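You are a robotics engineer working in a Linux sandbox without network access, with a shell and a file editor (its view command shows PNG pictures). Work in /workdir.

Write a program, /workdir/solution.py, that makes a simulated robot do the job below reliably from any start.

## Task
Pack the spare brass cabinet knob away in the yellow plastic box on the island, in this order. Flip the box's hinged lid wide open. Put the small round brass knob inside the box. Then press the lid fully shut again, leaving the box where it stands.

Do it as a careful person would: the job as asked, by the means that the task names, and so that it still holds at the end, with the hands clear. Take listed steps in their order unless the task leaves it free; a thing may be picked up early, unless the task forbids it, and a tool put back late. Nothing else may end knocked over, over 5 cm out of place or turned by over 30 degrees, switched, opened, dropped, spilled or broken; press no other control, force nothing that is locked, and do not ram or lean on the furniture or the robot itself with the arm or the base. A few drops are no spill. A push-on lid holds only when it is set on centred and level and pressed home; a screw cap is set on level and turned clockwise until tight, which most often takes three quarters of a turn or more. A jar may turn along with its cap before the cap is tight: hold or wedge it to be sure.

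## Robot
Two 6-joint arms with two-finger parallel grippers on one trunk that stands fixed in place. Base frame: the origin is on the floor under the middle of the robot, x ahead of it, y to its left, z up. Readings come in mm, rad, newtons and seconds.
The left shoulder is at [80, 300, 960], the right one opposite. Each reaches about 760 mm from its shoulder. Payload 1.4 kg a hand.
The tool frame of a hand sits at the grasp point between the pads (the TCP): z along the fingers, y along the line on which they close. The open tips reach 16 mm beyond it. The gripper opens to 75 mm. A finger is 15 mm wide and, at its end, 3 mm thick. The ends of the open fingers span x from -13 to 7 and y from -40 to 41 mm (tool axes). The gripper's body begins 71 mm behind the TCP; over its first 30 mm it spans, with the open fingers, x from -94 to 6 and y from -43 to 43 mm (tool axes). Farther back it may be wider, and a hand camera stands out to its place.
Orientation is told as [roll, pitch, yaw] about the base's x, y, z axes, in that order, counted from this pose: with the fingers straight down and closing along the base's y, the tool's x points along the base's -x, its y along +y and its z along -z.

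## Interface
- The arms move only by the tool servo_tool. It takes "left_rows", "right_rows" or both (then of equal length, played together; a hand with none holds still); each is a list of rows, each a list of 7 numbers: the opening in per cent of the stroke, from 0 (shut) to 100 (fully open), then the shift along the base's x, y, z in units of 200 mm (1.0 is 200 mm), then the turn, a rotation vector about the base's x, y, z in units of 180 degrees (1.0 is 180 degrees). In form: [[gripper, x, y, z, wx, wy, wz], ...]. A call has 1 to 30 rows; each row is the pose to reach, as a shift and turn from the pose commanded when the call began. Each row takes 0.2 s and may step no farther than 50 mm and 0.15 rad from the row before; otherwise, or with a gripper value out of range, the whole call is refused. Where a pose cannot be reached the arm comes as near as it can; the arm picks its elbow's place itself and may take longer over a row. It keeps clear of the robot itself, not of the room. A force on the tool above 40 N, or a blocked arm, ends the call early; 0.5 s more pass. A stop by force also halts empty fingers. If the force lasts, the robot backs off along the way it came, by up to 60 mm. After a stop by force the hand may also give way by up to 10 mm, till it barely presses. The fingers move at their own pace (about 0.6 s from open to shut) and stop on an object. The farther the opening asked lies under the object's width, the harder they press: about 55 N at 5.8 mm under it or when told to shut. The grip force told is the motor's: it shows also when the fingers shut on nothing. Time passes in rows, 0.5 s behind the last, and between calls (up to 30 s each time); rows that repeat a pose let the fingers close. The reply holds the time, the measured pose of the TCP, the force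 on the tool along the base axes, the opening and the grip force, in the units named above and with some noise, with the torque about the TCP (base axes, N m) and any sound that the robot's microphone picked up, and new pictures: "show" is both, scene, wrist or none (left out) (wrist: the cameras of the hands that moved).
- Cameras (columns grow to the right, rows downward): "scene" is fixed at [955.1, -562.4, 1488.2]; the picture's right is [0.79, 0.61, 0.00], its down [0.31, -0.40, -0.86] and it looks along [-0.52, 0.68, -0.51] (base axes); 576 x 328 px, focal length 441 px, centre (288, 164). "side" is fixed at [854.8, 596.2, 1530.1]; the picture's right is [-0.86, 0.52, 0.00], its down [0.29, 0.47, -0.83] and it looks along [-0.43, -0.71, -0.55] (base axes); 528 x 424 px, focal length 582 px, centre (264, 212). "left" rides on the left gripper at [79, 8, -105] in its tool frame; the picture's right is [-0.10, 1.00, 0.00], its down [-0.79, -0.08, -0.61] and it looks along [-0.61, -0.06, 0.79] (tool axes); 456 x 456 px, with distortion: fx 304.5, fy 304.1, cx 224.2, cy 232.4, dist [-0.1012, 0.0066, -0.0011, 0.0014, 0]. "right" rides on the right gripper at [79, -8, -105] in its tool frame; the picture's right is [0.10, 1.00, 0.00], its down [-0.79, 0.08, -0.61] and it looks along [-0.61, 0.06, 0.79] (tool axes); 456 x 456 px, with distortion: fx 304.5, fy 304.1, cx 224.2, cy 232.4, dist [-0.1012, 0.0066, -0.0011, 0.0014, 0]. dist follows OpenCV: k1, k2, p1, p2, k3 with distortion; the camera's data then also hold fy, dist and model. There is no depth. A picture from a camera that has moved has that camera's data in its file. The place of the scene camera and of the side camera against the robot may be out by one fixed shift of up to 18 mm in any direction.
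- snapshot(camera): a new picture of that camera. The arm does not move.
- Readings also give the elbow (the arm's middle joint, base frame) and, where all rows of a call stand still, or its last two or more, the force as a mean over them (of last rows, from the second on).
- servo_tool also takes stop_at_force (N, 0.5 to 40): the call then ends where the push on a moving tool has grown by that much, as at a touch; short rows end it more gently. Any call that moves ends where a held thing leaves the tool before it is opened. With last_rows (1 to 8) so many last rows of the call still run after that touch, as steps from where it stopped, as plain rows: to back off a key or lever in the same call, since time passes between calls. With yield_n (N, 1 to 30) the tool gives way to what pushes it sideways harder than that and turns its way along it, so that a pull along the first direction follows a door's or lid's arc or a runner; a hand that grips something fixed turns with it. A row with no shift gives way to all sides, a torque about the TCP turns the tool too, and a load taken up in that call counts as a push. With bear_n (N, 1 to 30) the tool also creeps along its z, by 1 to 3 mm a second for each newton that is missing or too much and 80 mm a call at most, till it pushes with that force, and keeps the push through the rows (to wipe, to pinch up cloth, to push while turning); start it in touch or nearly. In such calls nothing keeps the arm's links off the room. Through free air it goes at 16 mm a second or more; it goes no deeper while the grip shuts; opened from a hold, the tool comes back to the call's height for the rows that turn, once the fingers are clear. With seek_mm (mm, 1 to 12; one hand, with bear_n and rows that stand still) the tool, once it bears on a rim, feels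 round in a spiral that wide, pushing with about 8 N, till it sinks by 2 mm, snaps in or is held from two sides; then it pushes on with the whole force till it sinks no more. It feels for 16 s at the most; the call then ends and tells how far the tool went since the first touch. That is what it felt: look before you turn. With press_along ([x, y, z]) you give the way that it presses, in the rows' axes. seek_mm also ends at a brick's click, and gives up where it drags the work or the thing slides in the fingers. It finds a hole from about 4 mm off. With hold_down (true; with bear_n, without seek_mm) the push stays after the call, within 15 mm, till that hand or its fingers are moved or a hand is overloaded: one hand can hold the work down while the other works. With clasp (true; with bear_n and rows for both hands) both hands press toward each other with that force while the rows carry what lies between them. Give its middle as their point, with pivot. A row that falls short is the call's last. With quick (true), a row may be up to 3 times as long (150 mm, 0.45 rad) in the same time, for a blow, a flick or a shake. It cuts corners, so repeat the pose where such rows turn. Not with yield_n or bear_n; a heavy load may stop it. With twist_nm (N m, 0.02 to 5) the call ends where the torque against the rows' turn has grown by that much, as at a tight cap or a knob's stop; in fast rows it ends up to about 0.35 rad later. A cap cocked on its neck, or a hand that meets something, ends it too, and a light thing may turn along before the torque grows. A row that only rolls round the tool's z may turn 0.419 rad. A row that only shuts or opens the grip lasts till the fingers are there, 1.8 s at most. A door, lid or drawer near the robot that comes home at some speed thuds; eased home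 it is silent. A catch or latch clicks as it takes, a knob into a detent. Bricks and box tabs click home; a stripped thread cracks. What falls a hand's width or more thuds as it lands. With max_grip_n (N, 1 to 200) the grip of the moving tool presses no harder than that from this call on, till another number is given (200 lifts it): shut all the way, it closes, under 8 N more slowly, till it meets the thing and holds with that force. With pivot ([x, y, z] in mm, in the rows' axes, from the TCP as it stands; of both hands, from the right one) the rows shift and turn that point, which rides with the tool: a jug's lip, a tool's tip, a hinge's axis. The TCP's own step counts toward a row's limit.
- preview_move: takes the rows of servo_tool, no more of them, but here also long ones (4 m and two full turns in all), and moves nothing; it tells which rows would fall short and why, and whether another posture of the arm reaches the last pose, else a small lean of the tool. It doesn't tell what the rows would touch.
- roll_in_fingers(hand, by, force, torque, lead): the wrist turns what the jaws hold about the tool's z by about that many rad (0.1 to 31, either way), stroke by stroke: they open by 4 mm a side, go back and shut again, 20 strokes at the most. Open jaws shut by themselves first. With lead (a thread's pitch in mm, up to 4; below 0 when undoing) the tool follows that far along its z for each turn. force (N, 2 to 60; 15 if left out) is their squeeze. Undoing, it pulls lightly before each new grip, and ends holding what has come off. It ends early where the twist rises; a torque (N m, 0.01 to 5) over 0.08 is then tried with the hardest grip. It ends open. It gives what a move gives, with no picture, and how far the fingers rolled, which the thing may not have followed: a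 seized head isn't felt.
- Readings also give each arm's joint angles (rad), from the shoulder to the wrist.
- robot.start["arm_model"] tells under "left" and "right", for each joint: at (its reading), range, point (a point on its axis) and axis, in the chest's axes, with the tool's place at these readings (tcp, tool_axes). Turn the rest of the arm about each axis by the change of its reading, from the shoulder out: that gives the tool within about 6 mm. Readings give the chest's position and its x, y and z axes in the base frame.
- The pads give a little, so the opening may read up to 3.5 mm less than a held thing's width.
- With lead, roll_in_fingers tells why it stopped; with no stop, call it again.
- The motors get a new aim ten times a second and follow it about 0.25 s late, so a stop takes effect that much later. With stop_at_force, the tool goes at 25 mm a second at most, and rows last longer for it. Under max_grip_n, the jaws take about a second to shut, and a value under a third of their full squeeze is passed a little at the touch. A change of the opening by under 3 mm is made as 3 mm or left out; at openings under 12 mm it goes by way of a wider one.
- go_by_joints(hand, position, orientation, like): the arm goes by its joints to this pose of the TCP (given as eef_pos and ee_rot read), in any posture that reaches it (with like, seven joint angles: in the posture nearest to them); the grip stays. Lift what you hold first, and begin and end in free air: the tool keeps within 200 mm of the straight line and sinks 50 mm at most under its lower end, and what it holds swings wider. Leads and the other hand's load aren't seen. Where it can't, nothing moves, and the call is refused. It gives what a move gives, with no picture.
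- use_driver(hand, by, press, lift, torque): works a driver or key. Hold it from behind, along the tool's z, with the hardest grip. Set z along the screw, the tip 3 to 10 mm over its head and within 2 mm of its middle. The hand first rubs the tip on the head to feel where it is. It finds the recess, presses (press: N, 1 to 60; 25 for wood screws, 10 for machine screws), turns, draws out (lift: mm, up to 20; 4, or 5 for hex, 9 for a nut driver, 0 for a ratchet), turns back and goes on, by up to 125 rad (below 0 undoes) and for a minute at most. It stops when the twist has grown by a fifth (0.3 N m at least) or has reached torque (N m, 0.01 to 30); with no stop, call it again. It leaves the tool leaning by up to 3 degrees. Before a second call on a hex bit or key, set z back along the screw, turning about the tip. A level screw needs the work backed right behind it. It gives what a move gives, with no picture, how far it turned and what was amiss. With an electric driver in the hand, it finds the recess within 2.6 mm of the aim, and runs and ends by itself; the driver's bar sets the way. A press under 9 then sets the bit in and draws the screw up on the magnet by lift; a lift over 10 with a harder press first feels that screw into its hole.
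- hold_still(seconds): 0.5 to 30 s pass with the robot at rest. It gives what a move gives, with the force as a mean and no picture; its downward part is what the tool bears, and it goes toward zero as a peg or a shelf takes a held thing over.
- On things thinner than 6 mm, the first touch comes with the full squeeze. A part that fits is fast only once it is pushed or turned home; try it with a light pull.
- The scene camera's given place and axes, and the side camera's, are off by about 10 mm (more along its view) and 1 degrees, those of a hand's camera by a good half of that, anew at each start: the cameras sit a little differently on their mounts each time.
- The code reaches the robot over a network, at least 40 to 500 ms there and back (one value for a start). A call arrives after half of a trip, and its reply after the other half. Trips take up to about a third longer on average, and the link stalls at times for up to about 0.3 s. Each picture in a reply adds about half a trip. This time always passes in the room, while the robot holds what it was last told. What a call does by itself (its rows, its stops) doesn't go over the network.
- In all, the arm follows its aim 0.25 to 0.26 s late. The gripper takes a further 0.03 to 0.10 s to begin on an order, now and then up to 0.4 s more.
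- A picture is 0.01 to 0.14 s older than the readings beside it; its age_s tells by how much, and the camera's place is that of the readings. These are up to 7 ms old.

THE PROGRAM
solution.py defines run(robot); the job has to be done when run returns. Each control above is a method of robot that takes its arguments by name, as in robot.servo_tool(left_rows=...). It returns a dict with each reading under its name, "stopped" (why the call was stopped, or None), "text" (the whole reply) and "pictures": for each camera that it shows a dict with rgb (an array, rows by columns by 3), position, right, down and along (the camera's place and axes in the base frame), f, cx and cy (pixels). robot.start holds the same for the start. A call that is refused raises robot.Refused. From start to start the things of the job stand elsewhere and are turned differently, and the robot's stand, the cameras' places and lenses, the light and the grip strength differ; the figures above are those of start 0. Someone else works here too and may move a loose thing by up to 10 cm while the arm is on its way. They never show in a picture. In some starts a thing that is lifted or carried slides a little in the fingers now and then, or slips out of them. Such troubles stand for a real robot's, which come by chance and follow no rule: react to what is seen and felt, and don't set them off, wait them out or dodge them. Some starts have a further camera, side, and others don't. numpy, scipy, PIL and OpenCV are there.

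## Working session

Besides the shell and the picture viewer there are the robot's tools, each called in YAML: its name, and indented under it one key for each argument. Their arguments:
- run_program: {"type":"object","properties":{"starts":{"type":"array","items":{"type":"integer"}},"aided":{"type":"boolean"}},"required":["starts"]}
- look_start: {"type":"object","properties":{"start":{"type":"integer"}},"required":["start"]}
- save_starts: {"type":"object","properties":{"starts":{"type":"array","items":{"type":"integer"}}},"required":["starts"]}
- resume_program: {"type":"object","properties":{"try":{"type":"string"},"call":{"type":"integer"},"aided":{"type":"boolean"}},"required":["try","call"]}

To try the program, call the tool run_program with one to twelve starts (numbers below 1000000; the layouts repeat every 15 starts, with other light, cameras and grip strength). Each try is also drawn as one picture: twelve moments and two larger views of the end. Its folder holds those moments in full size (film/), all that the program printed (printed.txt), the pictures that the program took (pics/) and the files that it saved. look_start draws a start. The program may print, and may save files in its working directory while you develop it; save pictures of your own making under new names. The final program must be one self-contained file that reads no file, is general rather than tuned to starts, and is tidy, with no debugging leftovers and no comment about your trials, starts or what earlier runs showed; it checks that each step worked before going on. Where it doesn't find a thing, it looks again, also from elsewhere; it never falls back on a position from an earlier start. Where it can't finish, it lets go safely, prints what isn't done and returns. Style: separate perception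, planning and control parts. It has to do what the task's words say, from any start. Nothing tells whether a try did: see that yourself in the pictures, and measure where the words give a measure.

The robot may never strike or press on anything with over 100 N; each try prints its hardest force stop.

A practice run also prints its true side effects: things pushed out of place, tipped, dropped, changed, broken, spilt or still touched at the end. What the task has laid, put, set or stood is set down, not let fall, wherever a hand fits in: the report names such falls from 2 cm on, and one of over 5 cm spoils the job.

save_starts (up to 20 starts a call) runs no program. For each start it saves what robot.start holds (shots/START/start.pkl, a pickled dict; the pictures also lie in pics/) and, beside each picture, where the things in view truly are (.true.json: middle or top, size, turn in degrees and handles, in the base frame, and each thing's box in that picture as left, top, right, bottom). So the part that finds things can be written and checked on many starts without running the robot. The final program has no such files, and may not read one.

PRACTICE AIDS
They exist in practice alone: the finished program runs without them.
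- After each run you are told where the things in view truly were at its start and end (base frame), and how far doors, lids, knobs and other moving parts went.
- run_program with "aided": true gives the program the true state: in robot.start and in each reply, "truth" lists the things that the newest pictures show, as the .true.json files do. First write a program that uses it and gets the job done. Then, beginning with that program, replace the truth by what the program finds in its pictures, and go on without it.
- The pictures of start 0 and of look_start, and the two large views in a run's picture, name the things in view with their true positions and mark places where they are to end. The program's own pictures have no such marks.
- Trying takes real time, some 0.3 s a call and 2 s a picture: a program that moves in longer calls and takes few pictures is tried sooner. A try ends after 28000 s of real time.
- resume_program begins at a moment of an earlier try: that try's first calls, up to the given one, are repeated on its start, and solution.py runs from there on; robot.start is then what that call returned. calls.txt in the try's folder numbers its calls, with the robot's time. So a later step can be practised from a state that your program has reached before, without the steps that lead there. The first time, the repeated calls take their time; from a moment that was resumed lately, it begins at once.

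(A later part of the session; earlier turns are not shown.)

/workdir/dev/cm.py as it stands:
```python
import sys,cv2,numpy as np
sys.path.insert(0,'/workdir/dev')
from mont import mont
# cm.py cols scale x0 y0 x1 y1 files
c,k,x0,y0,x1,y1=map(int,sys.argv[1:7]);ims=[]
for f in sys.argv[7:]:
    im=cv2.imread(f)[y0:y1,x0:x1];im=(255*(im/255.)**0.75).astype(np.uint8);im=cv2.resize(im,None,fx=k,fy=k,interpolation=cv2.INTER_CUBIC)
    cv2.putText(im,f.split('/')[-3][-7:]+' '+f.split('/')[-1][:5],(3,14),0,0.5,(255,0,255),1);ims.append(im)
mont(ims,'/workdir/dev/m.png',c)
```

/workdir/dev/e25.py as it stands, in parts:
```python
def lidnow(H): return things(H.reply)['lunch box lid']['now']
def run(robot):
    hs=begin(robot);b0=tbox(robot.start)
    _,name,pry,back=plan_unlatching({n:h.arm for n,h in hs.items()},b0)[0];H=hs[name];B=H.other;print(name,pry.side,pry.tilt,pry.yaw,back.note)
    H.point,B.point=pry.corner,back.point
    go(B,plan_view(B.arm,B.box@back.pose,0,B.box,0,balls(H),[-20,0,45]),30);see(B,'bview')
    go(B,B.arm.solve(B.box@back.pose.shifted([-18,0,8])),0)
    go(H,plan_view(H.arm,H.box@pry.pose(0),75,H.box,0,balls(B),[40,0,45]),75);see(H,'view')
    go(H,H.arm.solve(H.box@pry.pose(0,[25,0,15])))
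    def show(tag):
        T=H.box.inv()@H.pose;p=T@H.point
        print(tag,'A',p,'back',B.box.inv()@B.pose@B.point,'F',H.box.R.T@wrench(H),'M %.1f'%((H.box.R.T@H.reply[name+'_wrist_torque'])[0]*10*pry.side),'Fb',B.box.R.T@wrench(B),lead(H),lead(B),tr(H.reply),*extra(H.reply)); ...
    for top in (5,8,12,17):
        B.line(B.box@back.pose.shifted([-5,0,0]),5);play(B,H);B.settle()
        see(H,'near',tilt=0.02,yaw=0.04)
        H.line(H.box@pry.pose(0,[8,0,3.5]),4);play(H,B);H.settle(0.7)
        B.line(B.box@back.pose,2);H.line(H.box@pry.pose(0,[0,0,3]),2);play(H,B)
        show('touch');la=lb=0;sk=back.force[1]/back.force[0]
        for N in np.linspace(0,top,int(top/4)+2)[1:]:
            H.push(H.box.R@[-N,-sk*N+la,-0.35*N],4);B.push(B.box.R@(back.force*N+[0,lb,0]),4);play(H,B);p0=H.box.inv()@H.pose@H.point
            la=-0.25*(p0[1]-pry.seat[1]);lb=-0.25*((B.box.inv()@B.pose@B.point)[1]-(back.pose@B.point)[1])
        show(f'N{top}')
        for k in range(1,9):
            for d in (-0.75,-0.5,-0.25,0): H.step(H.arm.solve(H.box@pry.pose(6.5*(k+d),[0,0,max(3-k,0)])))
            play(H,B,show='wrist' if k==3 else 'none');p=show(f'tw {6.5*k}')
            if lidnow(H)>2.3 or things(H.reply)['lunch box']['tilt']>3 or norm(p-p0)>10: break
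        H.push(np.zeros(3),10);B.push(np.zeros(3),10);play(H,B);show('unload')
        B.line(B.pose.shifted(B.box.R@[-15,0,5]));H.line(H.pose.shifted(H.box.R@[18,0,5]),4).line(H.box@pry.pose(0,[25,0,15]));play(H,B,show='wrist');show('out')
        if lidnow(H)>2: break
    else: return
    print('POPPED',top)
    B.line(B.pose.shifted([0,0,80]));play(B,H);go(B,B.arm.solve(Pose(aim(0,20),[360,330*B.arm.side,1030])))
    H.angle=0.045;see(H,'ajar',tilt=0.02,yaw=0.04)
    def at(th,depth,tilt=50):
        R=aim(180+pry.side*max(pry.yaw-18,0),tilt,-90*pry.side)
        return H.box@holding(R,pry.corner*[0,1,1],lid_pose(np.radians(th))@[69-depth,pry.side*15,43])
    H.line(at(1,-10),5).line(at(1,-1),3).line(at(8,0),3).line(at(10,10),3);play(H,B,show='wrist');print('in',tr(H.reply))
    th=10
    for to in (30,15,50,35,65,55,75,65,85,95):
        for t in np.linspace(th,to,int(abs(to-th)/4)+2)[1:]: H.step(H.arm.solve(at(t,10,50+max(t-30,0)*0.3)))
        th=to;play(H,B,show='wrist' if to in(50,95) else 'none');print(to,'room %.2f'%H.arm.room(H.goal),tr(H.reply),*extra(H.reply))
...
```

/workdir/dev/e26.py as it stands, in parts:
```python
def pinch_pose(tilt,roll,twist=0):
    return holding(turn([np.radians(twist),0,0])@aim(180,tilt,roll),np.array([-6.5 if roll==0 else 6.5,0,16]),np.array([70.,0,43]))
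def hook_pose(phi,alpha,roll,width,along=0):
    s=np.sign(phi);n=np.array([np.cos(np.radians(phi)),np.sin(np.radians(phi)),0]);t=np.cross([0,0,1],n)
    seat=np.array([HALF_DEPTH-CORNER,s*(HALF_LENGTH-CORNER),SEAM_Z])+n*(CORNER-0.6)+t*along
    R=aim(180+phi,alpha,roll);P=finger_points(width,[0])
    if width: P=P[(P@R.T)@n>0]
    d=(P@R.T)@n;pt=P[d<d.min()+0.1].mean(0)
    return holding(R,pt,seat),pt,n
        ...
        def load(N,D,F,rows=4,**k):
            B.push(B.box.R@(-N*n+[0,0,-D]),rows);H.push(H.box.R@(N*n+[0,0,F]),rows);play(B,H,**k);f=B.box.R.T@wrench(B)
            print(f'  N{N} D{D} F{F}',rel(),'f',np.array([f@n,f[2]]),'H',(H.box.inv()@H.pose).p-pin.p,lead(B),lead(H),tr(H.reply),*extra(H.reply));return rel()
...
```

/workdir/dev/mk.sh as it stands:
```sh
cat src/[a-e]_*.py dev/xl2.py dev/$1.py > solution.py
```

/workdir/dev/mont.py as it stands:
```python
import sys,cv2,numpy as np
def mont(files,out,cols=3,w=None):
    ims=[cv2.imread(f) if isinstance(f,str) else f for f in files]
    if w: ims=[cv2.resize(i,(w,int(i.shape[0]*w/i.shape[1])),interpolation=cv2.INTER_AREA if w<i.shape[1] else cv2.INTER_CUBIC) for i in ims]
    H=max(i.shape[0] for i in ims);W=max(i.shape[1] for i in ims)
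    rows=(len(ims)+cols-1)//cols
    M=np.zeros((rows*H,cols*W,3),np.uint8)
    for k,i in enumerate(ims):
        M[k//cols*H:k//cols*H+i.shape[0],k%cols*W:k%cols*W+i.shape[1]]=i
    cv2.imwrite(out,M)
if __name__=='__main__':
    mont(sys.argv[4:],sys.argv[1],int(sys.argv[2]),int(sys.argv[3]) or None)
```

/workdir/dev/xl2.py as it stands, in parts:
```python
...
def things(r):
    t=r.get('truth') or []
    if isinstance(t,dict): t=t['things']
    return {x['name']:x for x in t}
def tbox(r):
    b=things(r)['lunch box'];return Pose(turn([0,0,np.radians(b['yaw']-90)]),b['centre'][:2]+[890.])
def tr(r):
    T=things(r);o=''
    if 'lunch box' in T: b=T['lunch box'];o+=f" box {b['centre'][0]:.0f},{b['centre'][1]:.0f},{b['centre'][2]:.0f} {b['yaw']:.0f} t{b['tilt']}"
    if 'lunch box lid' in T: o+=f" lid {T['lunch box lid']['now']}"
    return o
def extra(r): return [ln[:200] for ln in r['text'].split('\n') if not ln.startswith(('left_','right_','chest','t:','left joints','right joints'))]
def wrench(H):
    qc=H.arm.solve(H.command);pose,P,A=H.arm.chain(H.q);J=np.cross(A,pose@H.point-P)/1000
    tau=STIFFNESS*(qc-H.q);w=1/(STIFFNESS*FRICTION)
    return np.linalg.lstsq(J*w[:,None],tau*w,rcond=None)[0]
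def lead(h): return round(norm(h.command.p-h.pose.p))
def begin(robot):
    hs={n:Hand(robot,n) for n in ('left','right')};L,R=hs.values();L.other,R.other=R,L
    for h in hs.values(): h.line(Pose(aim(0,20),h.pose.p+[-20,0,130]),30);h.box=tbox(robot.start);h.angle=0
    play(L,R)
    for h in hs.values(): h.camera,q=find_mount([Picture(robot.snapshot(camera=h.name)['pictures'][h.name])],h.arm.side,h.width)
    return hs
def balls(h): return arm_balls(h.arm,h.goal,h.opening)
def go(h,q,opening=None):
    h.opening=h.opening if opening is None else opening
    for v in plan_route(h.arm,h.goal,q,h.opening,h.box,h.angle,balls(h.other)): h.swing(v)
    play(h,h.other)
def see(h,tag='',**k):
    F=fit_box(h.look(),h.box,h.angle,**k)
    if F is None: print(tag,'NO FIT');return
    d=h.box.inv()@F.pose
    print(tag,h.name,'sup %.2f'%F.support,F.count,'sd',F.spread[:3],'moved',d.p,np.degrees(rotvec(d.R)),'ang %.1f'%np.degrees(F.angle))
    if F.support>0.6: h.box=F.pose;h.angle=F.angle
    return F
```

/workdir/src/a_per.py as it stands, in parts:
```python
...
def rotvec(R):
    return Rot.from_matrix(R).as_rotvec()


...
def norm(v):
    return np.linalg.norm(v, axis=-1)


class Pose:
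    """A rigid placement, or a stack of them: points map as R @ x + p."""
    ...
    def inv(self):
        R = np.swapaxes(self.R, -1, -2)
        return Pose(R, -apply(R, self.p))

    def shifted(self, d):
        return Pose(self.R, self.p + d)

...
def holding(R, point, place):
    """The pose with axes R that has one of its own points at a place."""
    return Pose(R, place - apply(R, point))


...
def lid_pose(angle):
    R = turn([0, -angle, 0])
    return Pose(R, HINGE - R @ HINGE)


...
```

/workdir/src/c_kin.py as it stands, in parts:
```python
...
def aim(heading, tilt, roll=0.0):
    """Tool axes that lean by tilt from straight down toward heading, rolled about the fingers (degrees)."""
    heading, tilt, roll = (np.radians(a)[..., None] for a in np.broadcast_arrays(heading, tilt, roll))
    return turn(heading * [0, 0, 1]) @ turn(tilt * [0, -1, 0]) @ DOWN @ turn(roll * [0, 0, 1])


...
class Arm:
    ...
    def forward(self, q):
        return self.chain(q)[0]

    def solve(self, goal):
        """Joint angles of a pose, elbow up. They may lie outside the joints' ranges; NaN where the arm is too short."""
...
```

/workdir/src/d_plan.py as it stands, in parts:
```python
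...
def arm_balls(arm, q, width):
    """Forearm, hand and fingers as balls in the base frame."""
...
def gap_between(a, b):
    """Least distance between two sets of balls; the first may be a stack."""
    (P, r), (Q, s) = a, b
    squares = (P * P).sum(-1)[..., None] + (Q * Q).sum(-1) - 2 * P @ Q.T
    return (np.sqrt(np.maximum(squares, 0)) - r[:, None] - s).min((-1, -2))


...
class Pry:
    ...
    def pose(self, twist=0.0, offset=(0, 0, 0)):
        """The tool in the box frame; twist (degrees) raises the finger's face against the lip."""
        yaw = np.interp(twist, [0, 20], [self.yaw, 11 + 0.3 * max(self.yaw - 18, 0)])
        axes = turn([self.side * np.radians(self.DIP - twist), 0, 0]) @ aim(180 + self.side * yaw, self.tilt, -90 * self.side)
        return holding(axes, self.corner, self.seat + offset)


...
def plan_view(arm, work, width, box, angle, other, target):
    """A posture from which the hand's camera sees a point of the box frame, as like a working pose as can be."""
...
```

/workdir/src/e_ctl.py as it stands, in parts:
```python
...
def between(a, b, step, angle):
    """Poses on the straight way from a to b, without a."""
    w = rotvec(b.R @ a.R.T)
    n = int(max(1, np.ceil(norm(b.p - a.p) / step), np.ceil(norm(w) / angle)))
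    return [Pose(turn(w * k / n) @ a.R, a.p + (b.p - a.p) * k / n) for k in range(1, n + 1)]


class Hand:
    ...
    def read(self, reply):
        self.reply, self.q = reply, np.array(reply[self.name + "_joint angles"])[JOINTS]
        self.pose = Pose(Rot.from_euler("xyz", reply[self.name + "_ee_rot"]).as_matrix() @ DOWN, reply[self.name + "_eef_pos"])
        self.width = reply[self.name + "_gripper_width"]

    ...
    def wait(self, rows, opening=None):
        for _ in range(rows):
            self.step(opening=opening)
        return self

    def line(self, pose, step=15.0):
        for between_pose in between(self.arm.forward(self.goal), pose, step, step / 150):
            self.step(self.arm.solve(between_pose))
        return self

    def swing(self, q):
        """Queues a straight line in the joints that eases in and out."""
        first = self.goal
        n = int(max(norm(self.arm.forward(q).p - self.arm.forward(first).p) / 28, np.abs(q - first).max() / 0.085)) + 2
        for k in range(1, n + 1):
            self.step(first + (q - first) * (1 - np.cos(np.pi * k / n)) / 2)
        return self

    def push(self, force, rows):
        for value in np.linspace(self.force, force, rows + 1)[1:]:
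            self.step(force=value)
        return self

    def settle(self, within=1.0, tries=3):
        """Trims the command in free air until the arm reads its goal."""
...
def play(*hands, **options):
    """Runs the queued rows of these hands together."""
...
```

```bash
cd /workdir; cut -c1-150 runs/029_start10/printed.txt | head -48; ls runs/029_start6/pics runs/029_start10/pics | grep png | tr '\n' ' '
```

```text
view right sup 0.81 182 sd [0.5 0.2 0.2] moved [ 0.4  5.5 -8.8] [ 0.8 -1.5  0.2] ang 0.0
near right sup 0.91 161 sd [0.3 0.2 0.1] moved [-2.7 -0.2  1.1] [ 0.4  0.3 -0.2] ang 0.0
pre [ 0.7 -0.3  0.6]  box 520,82,911 -65 t0 lid -0.0
pinch 69.2 37.5 [0.6 0.  0.7]  box 520,83,912 -66 t0 lid -0.0
HOOK 30 0 70 5 room 0.89 gap 67 [ 0. -3. 16.]
bview left sup 0.58 93 sd [0.9 0.7 0.6] moved [-7.1 -3.  -3.6] [-0.7 -0.1  1. ] ang 0.0
bnear left sup 0.69 120 sd [0.5 0.5 0.4] moved [-5.5 -1.4 -2.5] [-0.6 -0.1  1. ] ang 0.0
  touch [-0.2 -0.3  1.8]
  N3 D1 F0 [-3.8 -2.2  3.2] f [-3.2 -1.7] H [ 1.2 -3.5  0.5] 12 18  box 520,83,912 -66 t0 lid -0.0
  N3 D3 F0 [-3.3 -2.2  0.5] f [-2.7 -2.7] H [ 1.2 -3.7  0.6] 7 17  box 520,83,912 -65 t0 lid -0.0
  N5 D5 F0 [-3.4 -2.2  0.2] f [-4.5 -4.4] H [ 1.6 -4.6  1. ] 11 31  box 520,83,912 -65 t0 lid 0.0
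  N5 D8 F0 [-3.2 -2.4 -0.7] f [-4.4 -7.1] H [ 1.6 -4.6  1. ] 17 31  box 520,83,912 -65 t0 lid -0.0
  N5 D12 F0 [-2.5 -3.  -1.7] f [ -4.3 -10.9] H [ 1.6 -4.6  1. ] 34 31  box 520,83,912 -65 t0 lid -0.0
  N5 D16 F0 [-2.3 -2.7 -2.6] f [ -4.3 -14.8] H [ 1.5 -4.6  1. ] 53 31  box 520,83,912 -65 t0 lid -0.0
  N5 D20 F0 [-1.6 -2.8 -3.5] f [ -4.1 -18.5] H [ 1.5 -4.7  1. ] 72 31  box 520,83,912 -65 t0 lid -0.0
HOOK 22 0 70 5 room 0.69 gap 58 [ 0. -3. 16.]
bnear left sup 0.67 111 sd [0.6 0.4 0.4] moved [-0.8 -0.4 -0. ] [-0.2  0.3  0.5] ang 0.0
  touch [ 0.7 -0.8  1.4]
  N3 D1 F0 [-3.7 -2.3  3.1] f [-3.5 -2.5] H [ 1.  -3.8  0.9] 13 17  box 521,83,912 -65 t0 lid -0.0
  N3 D3 F0 [-3.  -2.8  1.3] f [-3. -3.] H [ 1.  -3.8  0.9] 9 17  box 521,83,912 -65 t0 lid -0.0
  N5 D5 F0 [-3.2 -2.7 -0.4] f [-4.5 -4.2] H [ 1.4 -4.8  0.8] 14 31  box 521,84,912 -65 t0 lid -0.0
  N5 D8 F0 [-2.7 -3.1 -1.2] f [-4.4 -6.9] H [ 1.4 -4.8  0.9] 16 31  box 521,84,912 -65 t0 lid -0.0
  N5 D12 F0 [-2.3 -3.2 -2.1] f [ -4.2 -10.7] H [ 1.3 -4.8  0.8] 29 31  box 521,84,912 -65 t0 lid -0.0
  N5 D16 F0 [-2.  -3.5 -2.7] f [ -4.2 -14.6] H [ 1.3 -4.8  0.8] 44 31  box 521,84,912 -65 t0 lid -0.0
  N5 D20 F0 [-1.5 -3.3 -3.5] f [ -4.1 -18.3] H [ 1.2 -4.8  0.8] 60 31  box 521,84,912 -65 t0 lid -0.0
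HOOK 40 0 70 5 room 0.97 gap 80 [ 0. -3. 16.]
bnear left sup 0.59 124 sd [0.5 0.5 0.3] moved [-1.6 -0.9  1.3] [ 0.7 -0.7  0.2] ang 0.0
  touch [-0.  -0.2  2.3]
  N3 D1 F0 [-3.6 -2.9  3.8] f [-4.2 -2.2] H [ 0.6 -3.9  1. ] 9 17  box 521,84,912 -65 t0 lid -0.0
  N3 D3 F0 [-2.9 -3.5  0.6] f [-2.9 -2.4] H [ 0.7 -4.2  1. ] 5 17  box 521,84,912 -65 t0 lid -0.0
  N5 D5 F0 [-3.  -3.4  0.6] f [-4.8 -4.3] H [ 0.8 -5.   0.8] 9 31  box 521,84,912 -65 t0 lid -0.0
  N5 D8 F0 [-2.6 -3.6 -0.7] f [-4.6 -7. ] H [ 0.8 -5.   0.9] 22 31  box 521,84,912 -65 t0 lid -0.0
  N5 D12 F0 [-1.9 -3.8 -1.6] f [ -4.6 -10.9] H [ 0.8 -5.1  0.9] 44 31  box 521,84,912 -65 t0 lid -0.0
  N5 D16 F0 [-1.4 -3.9 -2.7] f [ -4.1 -14.3] H [ 0.7 -5.1  0.8] 66 31  box 521,84,912 -65 t0 lid -0.0
  N5 D20 F0 [-0.2 -2.8 -4.3] f [ -4.4 -18.3] H [ 0.7 -5.1  0.8] 87 31  box 521,84,912 -65 t0 lid -0.0
HOOK 32 75 70 5 room 0.85 gap 29 [ 0.  37.5 16. ]
bnear left sup 0.53 132 sd [0.5 0.2 0.5] moved [1.1 0.6 1.8] [ 0.4 -0.3  0.3] ang 0.0
  touch [-1.2 -2.5  2.9]
  N3 D1 F0 [-2.8 -2.6  2.5] f [-3.5 -1.9] H [ 0.3 -4.   1. ] 15 17  box 521,84,912 -65 t0 lid -0.0
  N3 D3 F0 [-2.8 -2.8  0.3] f [-3.  -2.8] H [ 0.3 -4.   0.9] 9 17  box 521,84,912 -65 t0 lid -0.0
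  N5 D5 F0 [-3.  -2.7  0.1] f [-5.  -4.8] H [ 0.5 -5.1  0.9] 14 31  box 521,84,912 -65 t0 lid 0.0
  N5 D8 F0 [-2.8 -2.9 -0.6] f [-4.9 -7.5] H [ 0.5 -5.   0.9] 16 31  box 521,84,912 -65 t0 lid -0.0
  N5 D12 F0 [-2.  -3.  -1.5] f [ -4.8 -11.2] H [ 0.5 -5.1  0.9] 31 31  box 521,84,912 -65 t0 lid -0.0
  N5 D16 F0 [-1.6 -3.4 -2.4] f [ -4.7 -14.8] H [ 0.4 -5.1  0.9] 48 31  box 521,84,912 -65 t0 lid -0.0
  N5 D20 F0 [-1.  -3.2 -3. ] f [ -4.6 -18.8] H [ 0.4 -5.1  0.9] 65 31  box 521,84,912 -65 t0 lid -0.0
HOOK 30 0 45 5 room 0.53 gap 41 [ 0. -3. 16.]
bnear left sup 0.82 154 sd [0.6 0.2 0.5] moved [-2.9 -0.4  4.1] [ 0.8 -0.2  0.6] ang 0.0
  touch [-1.9  1.8  3.1]
000_left.png 000_right.png 000_scene.png 000_side.png 002_left.png 003_right.png 006_right.png 008_right.png 014_right.png 016_right.png 019_left.png 021_left.png 026_left.png 026_right.png 037_left.png 046_left.png 046_right.png 057_left.png 066_left.png 066_right.png 077_left.png 086_left.png 086_right.png 097_left.png 106_left.png 106_right.png 117_left.png 124_left.png 124_right.png 133_left.png 141_left.png 141_right.png 000_left.png 000_right.png 000_scene.png 000_side.png 002_left.png 003_right.png 006_left.png 008_left.png 014_left.png 015_left.png 018_right.png 021_right.png 029_left.png 029_right.png 
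```

```bash
cd /workdir; python3 dev/cm.py 3 1 0 0 456 456 runs/029_start6/pics/008_left.png runs/029_start6/pics/014_left.png runs/029_start6/pics/015_left.png runs/029_start10/pics/008_right.png runs/029_start10/pics/014_right.png runs/029_start10/pics/016_right.png
```

```text
(no output)
```

View /workdir/dev/m.png

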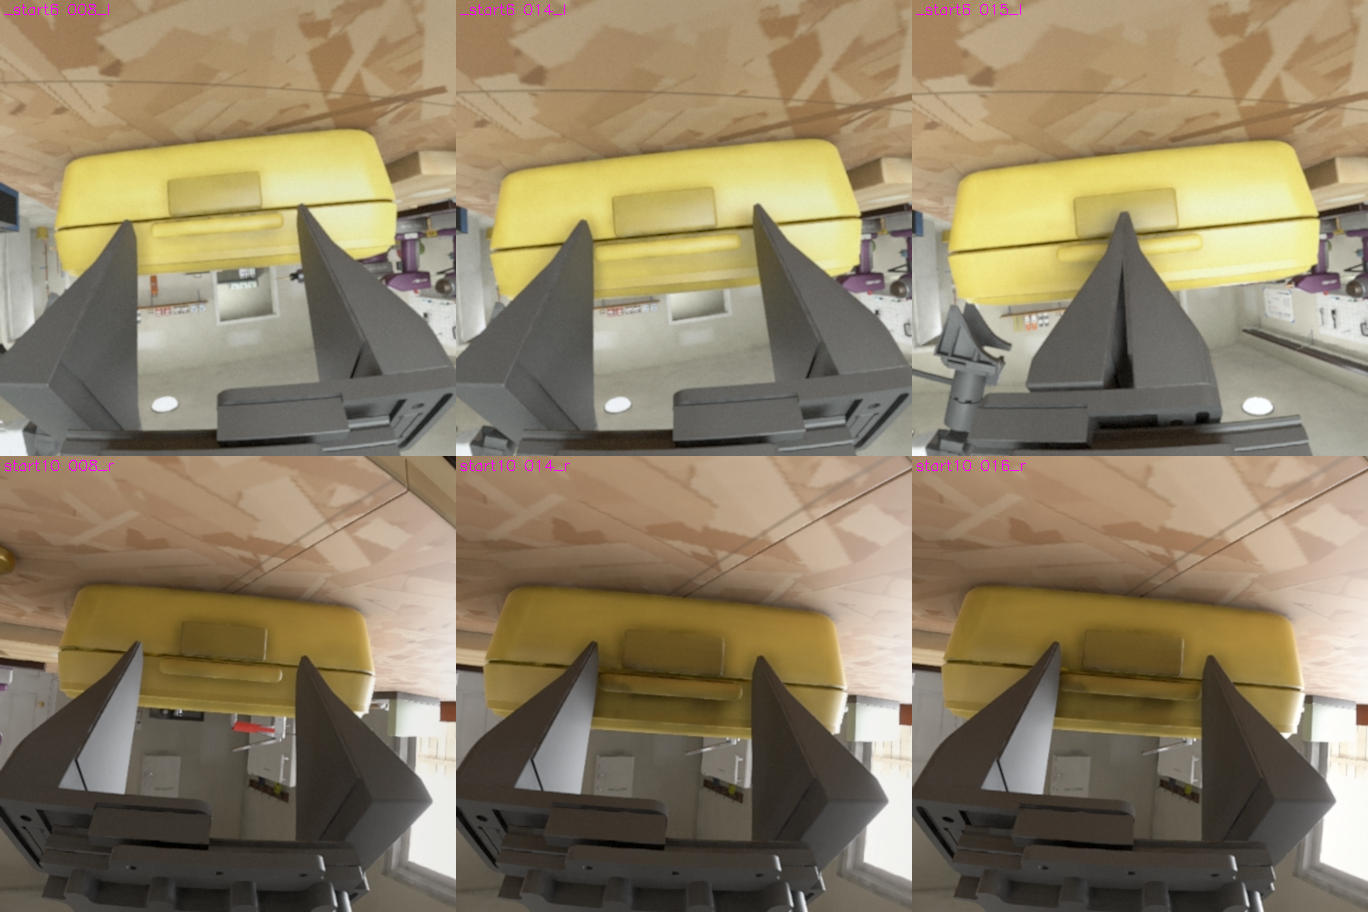

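```bash
cd /workdir; cat > dev/e27.py <<'E'
import pickle,time
def run(robot):
    t0=time.time();hs=begin(robot);L,R=hs.values();rng=np.random.default_rng(1);log=[]
    def rec(tag):
        for h in (L,R): log.append((h.name,tag,h.reply['t'],h.arm.solve(h.command),h.arm.solve(h.pose),h.q.copy(),h.reply[h.name+'_wrist_force']))
    for k,(tilt,roll,r) in enumerate(((48,0,450),(30,90,520),(55,-60,620))):
        q0={}
        for h in (L,R): q0[h]=h.arm.solve(Pose(aim(0,tilt,roll*h.arm.side),[r,300*h.arm.side,1040]));h.swing(q0[h])
        play(L,R);rec('far')
        for i in range(22):
            d=rng.normal(size=6)*rng.choice([0.004,0.012,0.03]);n=rng.choice([1,3,6])
            for h in (L,R):
                a=h.arm.solve(h.command);b=a+d-0.3*(a-q0[h]);h.rows=[(h.arm.forward(a+(b-a)*(j+1)/n),75) for j in range(n)]
                h.rows=[(p,75) for p in between(h.command,h.rows[-1][0],min(40,norm(h.rows[-1][0].p-h.command.p)/n+.01),0.1)]
            play(L,R);rec(n)
            if i%4==0:
                r_=robot.hold_still(seconds=2);L.read(r_);R.read(r_);rec('hold')
    pickle.dump(log,open('log.pkl','wb'));print(time.time()-t0)
E
sh dev/mk.sh e27
```

```text
(no output)
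```

run_program:
  starts: [6,10,3]
  aided: true

```text
start 6: the program ran to its end; ended at 152 s after 91 calls; force stops 0; side effects: none; picture: runs/030_start6/film.png
truly, at the start (base frame, mm): lunch box lid middle [514.0, 68.0, 957.0], turned to -0.0 degrees (shut 0.0, open 105.0); brass cabinet knob middle [486.0, -128.0, 903.0], turned 54.0 degrees; lunch box middle [515.0, 65.0, 911.0], turned -163.0 degrees; shelf edge with loose banding middle [710.0, 300.0, 899.0], turned 90.0 degrees; undrilled drawer front middle [740.0, -370.0, 899.0], turned 88.0 degrees
truly, at the end (base frame, mm): lunch box lid middle [514.0, 68.0, 957.0], turned to -0.0 degrees (shut 0.0, open 105.0); brass cabinet knob middle [486.0, -128.0, 903.0], turned 54.0 degrees; lunch box middle [515.0, 65.0, 911.0], turned -163.0 degrees; shelf edge with loose banding middle [710.0, 300.0, 899.0], turned 90.0 degrees; undrilled drawer front middle [740.0, -370.0, 899.0], turned 88.0 degrees; drawer bottom on its frame middle [900.0, 320.0, 901.0], turned 90.0 degrees; scribe moulding middle [920.0, -300.0, 894.0], turned 90.0 degrees; patched filler panel middle [740.0, -20.0, 899.0], turned 92.0 degrees; backsplash corner sample middle [750.0, 660.0, 940.0], turned 90.0 degrees; brown filler strip middle [1002.0, -270.0, 899.0], turned 90.0 degrees; cabinet bar pull middle [880.0, 0.0, 896.0], turned 90.0 degrees; pine cleat middle [720.0, -740.0, 909.0], turned 93.0 degrees
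truly, parts that move: lunch box lid turns from 0 (shut) to 105 (open) degrees: -0 at the start, -0 to -0 on the way, -0 at the end
131.05522656440735

start 10: the program ran to its end; ended at 162 s after 91 calls; force stops 0; side effects: none; picture: runs/030_start10/film.png
truly, at the start (base frame, mm): lunch box lid middle [518.0, 81.0, 957.0], turned to -0.0 degrees (shut 0.0, open 105.0); brass cabinet knob middle [486.0, -77.0, 903.0], turned -112.0 degrees; lunch box middle [520.0, 82.0, 911.0], turned -65.0 degrees; shelf edge with loose banding middle [710.0, 350.0, 899.0], turned 90.0 degrees; undrilled drawer front middle [740.0, -320.0, 899.0], turned 88.0 degrees
truly, at the end (base frame, mm): lunch box lid middle [518.0, 81.0, 957.0], turned to -0.0 degrees (shut 0.0, open 105.0); brass cabinet knob middle [486.0, -77.0, 903.0], turned -112.0 degrees; lunch box middle [520.0, 82.0, 911.0], turned -65.0 degrees; shelf edge with loose banding middle [710.0, 350.0, 899.0], turned 90.0 degrees; undrilled drawer front middle [740.0, -320.0, 899.0], turned 88.0 degrees; right pull hole mark middle [742.0, -272.0, 909.0], slid to 0.0 (shut 0.0, open 18.0); drawer bottom on its frame middle [900.0, 370.0, 901.0], turned 90.0 degrees; patched filler panel middle [740.0, 30.0, 899.0], turned 92.0 degrees; scribe moulding middle [920.0, -250.0, 894.0], turned 90.0 degrees; pine cleat middle [720.0, -690.0, 909.0], turned 93.0 degrees; cabinet bar pull middle [880.0, 50.0, 896.0], turned 90.0 degrees; backsplash corner sample middle [750.0, 710.0, 940.0], turned 90.0 degrees; brown filler strip middle [1002.0, -220.0, 899.0], turned 90.0 degrees; cabinet bar pull middle [925.0, 50.0, 896.0], turned 93.0 degrees
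truly, parts that move: lunch box lid turns from 0 (shut) to 105 (open) degrees: -0 at the start, -0 to -0 on the way, -0 at the end; right pull hole mark slides from 0 (shut) to 18 (open) mm: 0 at the start, 0 to 0 on the way, 0 at the end
140.0014350414276

start 3: the program ran to its end; ended at 164 s after 91 calls; force stops 0; side effects: none; picture: runs/030_start3/film.png
truly, at the start (base frame, mm): lunch box lid middle [493.0, 148.0, 957.0], turned to -0.0 degrees (shut 0.0, open 105.0); brass cabinet knob middle [545.0, -100.0, 903.0], turned 18.0 degrees; lunch box middle [493.0, 145.0, 911.0], turned 173.0 degrees; shelf edge with loose banding middle [710.0, 350.0, 899.0], turned 90.0 degrees; undrilled drawer front middle [740.0, -320.0, 899.0], turned 88.0 degrees
truly, at the end (base frame, mm): lunch box lid middle [493.0, 148.0, 957.0], turned to -0.0 degrees (shut 0.0, open 105.0); brass cabinet knob middle [545.0, -100.0, 903.0], turned 18.0 degrees; lunch box middle [493.0, 145.0, 911.0], turned 173.0 degrees; shelf edge with loose banding middle [710.0, 350.0, 899.0], turned 90.0 degrees; undrilled drawer front middle [740.0, -320.0, 899.0], turned 88.0 degrees; right pull hole mark middle [742.0, -272.0, 909.0], slid to 0.0 (shut 0.0, open 18.0); drawer bottom on its frame middle [900.0, 370.0, 901.0], turned 90.0 degrees; patched filler panel middle [740.0, 30.0, 899.0], turned 92.0 degrees; scribe moulding middle [920.0, -250.0, 894.0], turned 90.0 degrees; pine cleat middle [720.0, -690.0, 909.0], turned 93.0 degrees; cabinet bar pull middle [880.0, 50.0, 896.0], turned 90.0 degrees; backsplash corner sample middle [750.0, 710.0, 940.0], turned 90.0 degrees; brown filler strip middle [1002.0, -220.0, 899.0], turned 90.0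 degrees; cabinet bar pull middle [925.0, 50.0, 896.0], turned 93.0 degrees
truly, parts that move: lunch box lid turns from 0 (shut) to 105 (open) degrees: -0 at the start, -0 to -0 on the way, -0 at the end; right pull hole mark slides from 0 (shut) to 18 (open) mm: 0 at the start, 0 to 0 on the way, 0 at the end
140.74562811851501
```

```bash
cd /workdir; cat > dev/t10.py <<'E'
import pickle,numpy as np,glob
from scipy.optimize import least_squares
np.set_printoptions(suppress=True,precision=1,linewidth=200)
for f in sorted(glob.glob('runs/030_*/log.pkl')):
    log=pickle.load(open(f,'rb'))
    for name in ('left','right'):
        L=[l for l in log if l[0]==name];C=np.array([l[3] for l in L])*1e3;Q=np.array([l[4] for l in L])*1e3;Qr=np.array([l[5] for l in L])*1e3;tag=[l[1] for l in L]
        hold=np.array([t=='hold' for t in tag]);seg=np.cumsum([t=='far' for t in tag])-1
        print(f,name,'q-qr',(Q-Qr).mean(0),(Q-Qr).std(0),'creep',np.abs(np.diff(Q,axis=0))[hold[1:]].mean(0))
        for s in range(3):
            i=np.where((seg==s))[0][1:];i=i[~hold[i]];o=[]
            for j in range(6):
                r=least_squares(lambda x:np.clip(Q[i-1,j],C[i,j]-x[0]-x[1],C[i,j]-x[0]+x[1])-Q[i,j],[0,4]);o.append((*r.x,r.fun.std()))
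            o=np.array(o);print('   b',o[:,0],'f',o[:,1],'res',o[:,2])
E
python3 dev/t10.py
```

```text
runs/030_start10/log.pkl left q-qr [-0.4  0.6 -1.3  0.7 -0.1 -0.3] [0.6 0.8 1.2 1.2 1.  0.9] creep [0.5 0.6 1.3 1.2 0.5 0.4]
   b [ 0.4 -1.4  0.4 -1.6  2.   0.2] f [3.5 8.  6.2 5.8 3.1 4.1] res [1.7 1.7 3.5 3.2 2.7 2. ]
   b [-1.1 -3.3  3.9 -4.8  0.2 -0.2] f [ 3.5 10.1  4.4  4.9  3.2  3. ] res [2.  3.3 5.  3.9 2.5 2.4]
   b [-0.6 -2.1 -1.5 -1.1  0.  -0.1] f [ 2.8 14.8  5.2  4.4  3.4  3.5] res [1.6 1.5 3.3 3.2 3.1 1.8]
runs/030_start10/log.pkl right q-qr [ 0.4  0.5 -1.2  0.9  0.3  0.2] [0.8 0.8 1.2 1.1 1.1 0.9] creep [0.8 0.4 1.1 0.9 0.8 0.5]
   b [-0.8 -1.   0.2 -2.1  0.3 -0.8] f [4.5 5.6 9.2 7.9 3.7 4.2] res [1.7 1.7 2.5 2.7 2.9 1.8]
   b [ 0.1 -2.9  0.6 -0.3  0.3 -1. ] f [4.4 9.1 5.2 5.7 3.7 3.6] res [1.7 3.2 4.6 4.  2.1 2.9]
   b [-0.6 -1.  -2.2  0.  -1.9 -1. ] f [ 3.9 12.9  5.9  8.1  4.6  3.7] res [1.6 1.8 3.4 3.8 1.9 1.8]
runs/030_start3/log.pkl left q-qr [ 0.3  0.6 -0.8  0.2  0.5  0.2] [0.7 0.8 1.3 1.2 1.1 0.9] creep [0.4 0.7 1.2 1.4 0.7 0.6]
   b [-0.7  0.1  0.6 -3.7 -1.3 -0.1] f [3.7 7.7 8.3 5.9 3.1 5.7] res [2.1 3.  4.8 4.3 3.3 2.1]
   b [ 0.2 -1.1 -1.2 -2.9  0.1  2.2] f [ 3.2 11.4  4.6  4.6  3.2  3.5] res [2.2 2.8 3.9 4.3 2.6 2.3]
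   b [-1.3 -5.2  4.5 -5.5 -1.7  0.1] f [ 3.4 12.7  4.2  5.8  2.6  4.5] res [1.7 1.3 3.4 3.  2.4 2.5]
runs/030_start3/log.pkl right q-qr [-0.3  0.6 -0.4 -0.  -0.2 -0.2] [0.7 0.9 1.2 1.2 1.  0.8] creep [0.6 0.4 1.3 0.8 1.1 0.7]
   b [-0.2 -0.6 -0.3 -1.3  1.2  0.4] f [4.2 6.6 7.  6.7 4.4 5.5] res [2.2 2.2 3.6 4.3 2.2 2.2]
   b [-0.9 -4.9  3.1 -3.   0.7 -1. ] f [3.9 9.6 3.3 3.6 5.3 3.4] res [2.1 2.5 2.7 3.7 2.7 2.3]
   b [-0.3 -5.5  3.  -1.1 -0.2 -1.6] f [ 3.7 12.5  5.   6.3  3.8  4.1] res [1.9 2.6 3.3 4.1 2.7 2.1]
runs/030_start6/log.pkl left q-qr [-0.4 -0.7  1.3 -0.7 -0.  -0.3] [0.8 1.  1.2 1.2 1.1 0.8] creep [0.4 0.3 0.6 0.6 0.7 0.5]
   b [ 0.1 -1.9  0.4 -2.  -0.3 -1.4] f [2.3 8.4 8.7 7.3 6.6 4.8] res [1.3 1.6 2.9 4.7 2.9 1.9]
   b [-1.3 -5.5  4.9 -5.7 -0.8 -2. ] f [ 3.6 11.5  5.8  4.9  3.2  3.1] res [1.5 3.5 5.7 3.  2.1 2.4]
   b [ 0.1 -2.5 -0.8  0.1  1.4 -0.8] f [ 3.3 13.9  5.3  2.9  4.5  4.3] res [2.1 1.2 2.4 3.8 2.2 2.2]
runs/030_start6/log.pkl right q-qr [ 0.3 -1.   1.8 -0.7  0.2  0.3] [0.8 0.8 1.3 1.5 1.3 0.9] creep [0.4 0.7 1.1 1.3 0.6 0.5]
   b [-0.5 -1.7 -0.8  0.5 -1.1  0.9] f [3.  8.3 6.7 4.3 4.6 4.5] res [1.6 2.8 2.9 2.6 4.2 2.2]
   b [-0.9  0.2 -2.   0.8  0.7  1.4] f [ 3.3 11.2  6.4  4.5  4.8  2.9] res [1.7 2.1 4.3 3.5 2.9 2.4]
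   b [-1.4 -2.6  2.1 -3.6 -2.7 -0.1] f [ 3.1 13.8  6.3  5.   3.6  4.6] res [1.5 1.5 3.  3.6 2.5 1.8]
```

```bash
cd /workdir; cat > dev/t10.py <<'E'
import pickle,numpy as np,glob
np.set_printoptions(suppress=True,precision=0,linewidth=200,formatter={'float':lambda x:'%4.0f'%x})
log=pickle.load(open('runs/030_start10/log.pkl','rb'))
L=[l for l in log if l[0]=='left'];C=np.array([l[3] for l in L])*1e3;Q=np.array([l[5] for l in L])*1e3
for i in range(1,50): print(str(L[i][1]).ljust(4),'dc',C[i]-C[i-1],'dq',Q[i]-Q[i-1],'c-q',C[i]-Q[i])
E
python3 dev/t10.py
```

```text
6    dc [   3   -0    5   -3    6    3] dq [   0    4    0   -1    1    0] c-q [   2    6   -6  -10    9    2]
hold dc [   0    0    0    0    0    0] dq [   0    1   -2    0    0    0] c-q [   2    5   -4  -10    9    2]
6    dc [   8    1    5    4    7   -9] dq [   5    0    2   -6    9   -6] c-q [   5    6   -1   -1    7   -1]
6    dc [  -4   -1    0    1   -5    2] dq [   2    0    0    0    2    0] c-q [  -1    5   -0    0    0    1]
1    dc [  -9   36   30  -79  -57   -3] dq [  -9   37   25  -73  -60   -1] c-q [  -0    4    5   -6    3   -1]
6    dc [   8   -7   55   -8    6   64] dq [   7    0   50   -5    9   61] c-q [   1   -4   10   -9   -0    2]
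hold dc [   0    0    0    0    0    0] dq [   0    0    0    0   -2    0] c-q [   1   -4   10   -9    2    2]
3    dc [   2  -14  -32   29   16  -21] dq [   0   -7  -12   15   11  -16] c-q [   3  -10  -10    5    6   -3]
6    dc [  -2  -19  -17   21   11  -16] dq [   2  -17  -26   27   14  -14] c-q [  -1  -12   -1   -2    3   -5]
6    dc [   3   -1  -14   16    5   -2] dq [   0   -4   -7    5    2    0] c-q [   2   -9   -8    9    7   -6]
6    dc [   2   -2  -11    7    6   -4] dq [   1   -3  -14   10   10    0] c-q [   4   -8   -6    7    2  -10]
hold dc [   0    0    0    0    0    0] dq [   0    0    0    0    0    0] c-q [   4   -8   -6    7    2  -10]
1    dc [ -35    5  -17   13   27  -53] dq [ -27    1  -18   16   23  -58] c-q [  -5   -4   -5    4    6   -5]
6    dc [  23   -6   -8   11   -1   23] dq [  17   -3   -3    7    7   16] c-q [   1   -7   -9    8   -2    3]
6    dc [ -43   -4   -9   22    2  -43] dq [ -37   -2  -10   28    0  -35] c-q [  -5   -9   -8    2    0   -6]
1    dc [  41   21  -12   -8    9   33] dq [  32    2   -9   -2    5   25] c-q [   4   10  -12   -4    4    2]
hold dc [   0    0    0    0    0    0] dq [   0    0    0    0    0    0] c-q [   4   10  -12   -4    4    2]
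3    dc [  10   -9    3   26  -75    5] dq [  10    3   -7   18  -70    1] c-q [   4   -2   -2    5   -0    5]
3    dc [  -7   -2    7  -10   15   10] dq [  -3    0    2    0   11    7] c-q [   1   -4    4   -5    3    8]
1    dc [  13  -29  -38   42    8  -16] dq [   8  -26  -20   29    8   -7] c-q [   5   -7  -14    8    3   -1]
3    dc [  -5   16   19  -23    0   15] dq [  -3    2    0   -8    0   13] c-q [   3    7    5   -7    3    1]
hold dc [   0    0    0    0    0    0] dq [   2    0    0    0    0    0] c-q [   1    7    5   -7    3    1]
1    dc [   1    7    7  -26   11   15] dq [   1    5    9  -27   11   12] c-q [   2   10    3   -6    3    4]
6    dc [ -39   17  -14  -24   -5   16] dq [ -34   21   -3  -19   -2   14] c-q [  -3    5   -8  -10   -0    6]
1    dc [  13   -8    5   -5   -5   -5] dq [   7   -2    0   -7   -3    0] c-q [   3   -1   -3   -8   -2    1]
6    dc [ -27   40   12   -1   24  -16] dq [ -20   33    3   -3   15  -11] c-q [  -3    6    6   -7    7   -3]
hold dc [   0    0    0    0    0    0] dq [   0    0    0    0    0    0] c-q [  -3    6    6   -7    7   -3]
1    dc [  27   -7  -25   26  -17  -30] dq [  20    0  -16   17   -7  -29] c-q [   3   -1   -2    2   -3   -5]
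far  dc [ 141  363 -442  394   86 -1439] dq [ 141  356 -439  393   81 -1435] c-q [   4    7   -5    3    3   -8]
6    dc [  63  -30   -8   46  -38    6] dq [  65   -6  -16   52  -28   -2] c-q [   1  -18    2   -3   -7   -0]
hold dc [   0    0    0    0    0    0] dq [   1    0   -2    0    0    0] c-q [   0  -18    4   -3   -7   -0]
1    dc [ -20   33   -1  -35   16   20] dq [ -12    1    2  -26    3   19] c-q [  -8   14    1  -12    6    1]
3    dc [  45    2  -12  -10    2   -3] dq [  38   14  -12   -9    9    0] c-q [  -1    2    1  -13   -1   -3]
1    dc [ -22  -55   35  -20  -32   13] dq [ -17  -36   24  -22  -28    7] c-q [  -7  -17   12  -11   -5    4]
6    dc [ -19   12   -4   15   17  -14] dq [ -21   -2   11   -2   10   -7] c-q [  -4   -2   -3    6    2   -3]
hold dc [   0    0    0    0    0    0] dq [   0    0    0    0    0    0] c-q [  -4   -2   -3    6    2   -3]
3    dc [ -13  -39    6  -15   45   23] dq [ -14  -32    1  -11   42   13] c-q [  -3   -9    1    2    5    7]
6    dc [ -11   13    3    4   -3  -17] dq [  -9    2    2    9    0   -6] c-q [  -5    2    3   -3    1   -4]
6    dc [  53  -16    9  -18   -5  -45] dq [  44   -5   10  -17   -1  -42] c-q [   3   -9    2   -4   -3   -7]
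6    dc [ -35   17    1   -0   -6   -1] dq [ -30    0   -1    3  -13   -8] c-q [  -2    8    4   -8    4    0]
hold dc [   0    0    0    0    0    0] dq [  -1    0    0    0    0    0] c-q [  -1    8    4   -8    4    0]
6    dc [ -48    2  -11   -2    1   -2] dq [ -46    3    0   -1    6   -2] c-q [  -4    7   -7   -9   -1   -0]
3    dc [   0   14   -4    6   -6    9] dq [   0   16  -12    3   -4    7] c-q [  -4    6    0   -6   -3    2]
1    dc [ -21   21   12   -6  -60   17] dq [ -21   23    1   -5  -61   19] c-q [  -4    4   11   -6   -2   -0]
1    dc [ -35   27  -25  -26   21   -6] dq [ -35   24  -10  -19   12   -5] c-q [  -3    7   -4  -13    7   -1]
hold dc [   0    0    0    0    0    0] dq [   0    2   -4    0    0    0] c-q [  -3    5   -0  -13    7   -1]
6    dc [ -30   50  -15  -30   31  -10] dq [ -29   45  -14  -32   35   -9] c-q [  -5   10   -1  -11    3   -2]
3    dc [  26  -19    9   22    6    2] dq [  21    0    0    9    5    5] c-q [   0   -9    8    1    3   -5]
6    dc [  20   -8    2    8    9  -18] dq [  17   -5    9   12    9  -17] c-q [   3  -12    2   -3    3   -5]
```

```bash
cd /workdir; python3 - <<'E'
s=open('dev/e26.py').read()
head=s[:s.index('def run(')]
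open('dev/e28.py','w').write(head+'''def lidnow(H): return things(H.reply)['lunch box lid']['now']
def run(robot):
    hs=begin(robot);b0=tbox(robot.start);H,B=hs['left'],hs['right']
    if np.degrees(rotvec(b0.R)[2])%360>180: H,B=B,H
    pin=pinch_pose(48,0);sd=H.arm.side
    go(H,plan_view(H.arm,H.box@pin,75,H.box,0,balls(B),[40,0,45]),75);see(H,'view')
    go(H,H.arm.solve(H.box@pin.shifted([22,0,15])))
    for k in range(4):
        H.line(H.box@pin.shifted([18,0,3]),5);play(H,B);see(H,'near',tilt=0.02,yaw=0.04)
        H.line(H.box@pin.shifted([8,0,1]),4);play(H,B);H.settle(0.8,4);print('at',(H.box.inv()@H.pose).p-pin.p);H.line(H.box@pin.shifted([-1.5,0,0]),2.5);play(H,B)
        print('pre',(H.box.inv()@H.pose).p-pin.p,tr(H.reply))
        H.wait(3,60);play(H,B);print('pinch',H.width,H.reply[H.name+'_finger_force'],(H.box.inv()@H.pose).p-pin.p,tr(H.reply),*extra(H.reply))
        if H.width>66: break
        H.line(H.box@pin.shifted([8,0,1]),4).wait(2,75)
    c=[];phi=60;alpha=30
    for roll in (90,-90):
        T,pt,n=hook_pose(sd*phi,alpha,roll,0);q=B.arm.solve(B.box@T)
        c.append((B.arm.room(q),gap_between(arm_balls(B.arm,np.nan_to_num(q),0),balls(H)),T,pt,n))
    room,gap,T,pt,n=max(c,key=lambda c:min(c[0],0.1)*300+c[1]);print('HOOK room %.2f gap %.0f'%(room,gap),pt)
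    seat=T@pt;B.point=pt;H.point=pin.inv()@(np.array([72,1.1*seat[1],48]))
    go(B,plan_view(B.arm,B.box@T,30,B.box,0,balls(H),seat*[.5,.6,1]),30);see(B,'bview')
    go(B,B.arm.solve(B.box@T.shifted(22*n+[0,0,22])),0);see(B,'bnear',tilt=0.02,yaw=0.04)
    B.line(B.box@T.shifted(7*n+[0,0,3.5]),4);play(B,H);B.settle(1.0);B.line(B.box@T.shifted([0,0,2.5]),2);play(B,H)
    def rel(): d=B.box.inv()@B.pose@pt-seat;return np.array([d@n,d@np.cross([0,0,1],n),d[2]])
    def load(N,D,F,rows=4,**k):
        B.push(B.box.R@(-N*n+[0,0,-D]),rows);H.push(H.box.R@(N*n+[0,0,F]),rows);play(B,H,**k);f=B.box.R.T@wrench(B);d=pin.inv()@H.box.inv()@H.pose
        print(f'  N{N} D{D} F{F}',rel(),'f',np.array([f@n,f[2]]),'H',(H.box.inv()@H.pose).p-pin.p,np.degrees(pin.R@rotvec(d.R)),'rd %.0f %.0f'%(norm(B.reply[B.name+'_wrist_force']),norm(H.reply[H.name+'_wrist_force'])),lead(B),lead(H),H.width,tr(H.reply),*extra(H.reply));return rel()
    load(3,1,0);load(3,3,0);load(4,6,0)
    for F in range(2,23,2):
        p=load(4,5+1.1*F//1,F)
        if lidnow(H)>2.3 or p[2]<-12: break
    for cam in (H.name,'scene'): robot.snapshot(camera=cam)
    if lidnow(H)<2: return
    lip=np.array([72,0,50.]);grip=pin.inv()@lip
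    def at(th,tilt): return H.box@holding(aim(180,tilt,0),grip,lid_pose(np.radians(th))@lip)
    th=lidnow(H);H.point=grip;H.goal=H.arm.solve(at(th,48));H.force=np.zeros(3);H.wait(2);B.push(B.box.R@(-2*n+[0,0,-10]),3);play(H,B);print('arc',tr(H.reply),rel())
    tilt=48
    for to in (20,30,40,50,60,70,80,90,100):
        if to<th: continue
        ts=np.arange(max(48-to,tilt-12),75.);r=H.arm.room(H.arm.solve(at(to,ts)));gaps=gap_between(arm_balls(H.arm,np.nan_to_num(H.arm.solve(at(to,ts))),70),balls(B));ok=(r>0.05)&(gaps>5)
        if not ok.any(): print('no reach');break
        tilt=ts[ok][0];th=to
        H.line(at(th,tilt),7);play(H,B,show='wrist');print(th,tilt,H.width,H.reply[H.name+'_finger_force'],tr(H.reply),rel(),*extra(H.reply))
        if H.width<64: break
    for k in range(4): r=robot.hold_still(seconds=0.5);print(r['t'],tr(r),*extra(r))
''')
E
sh dev/mk.sh e28
```

```text
(no output)
```

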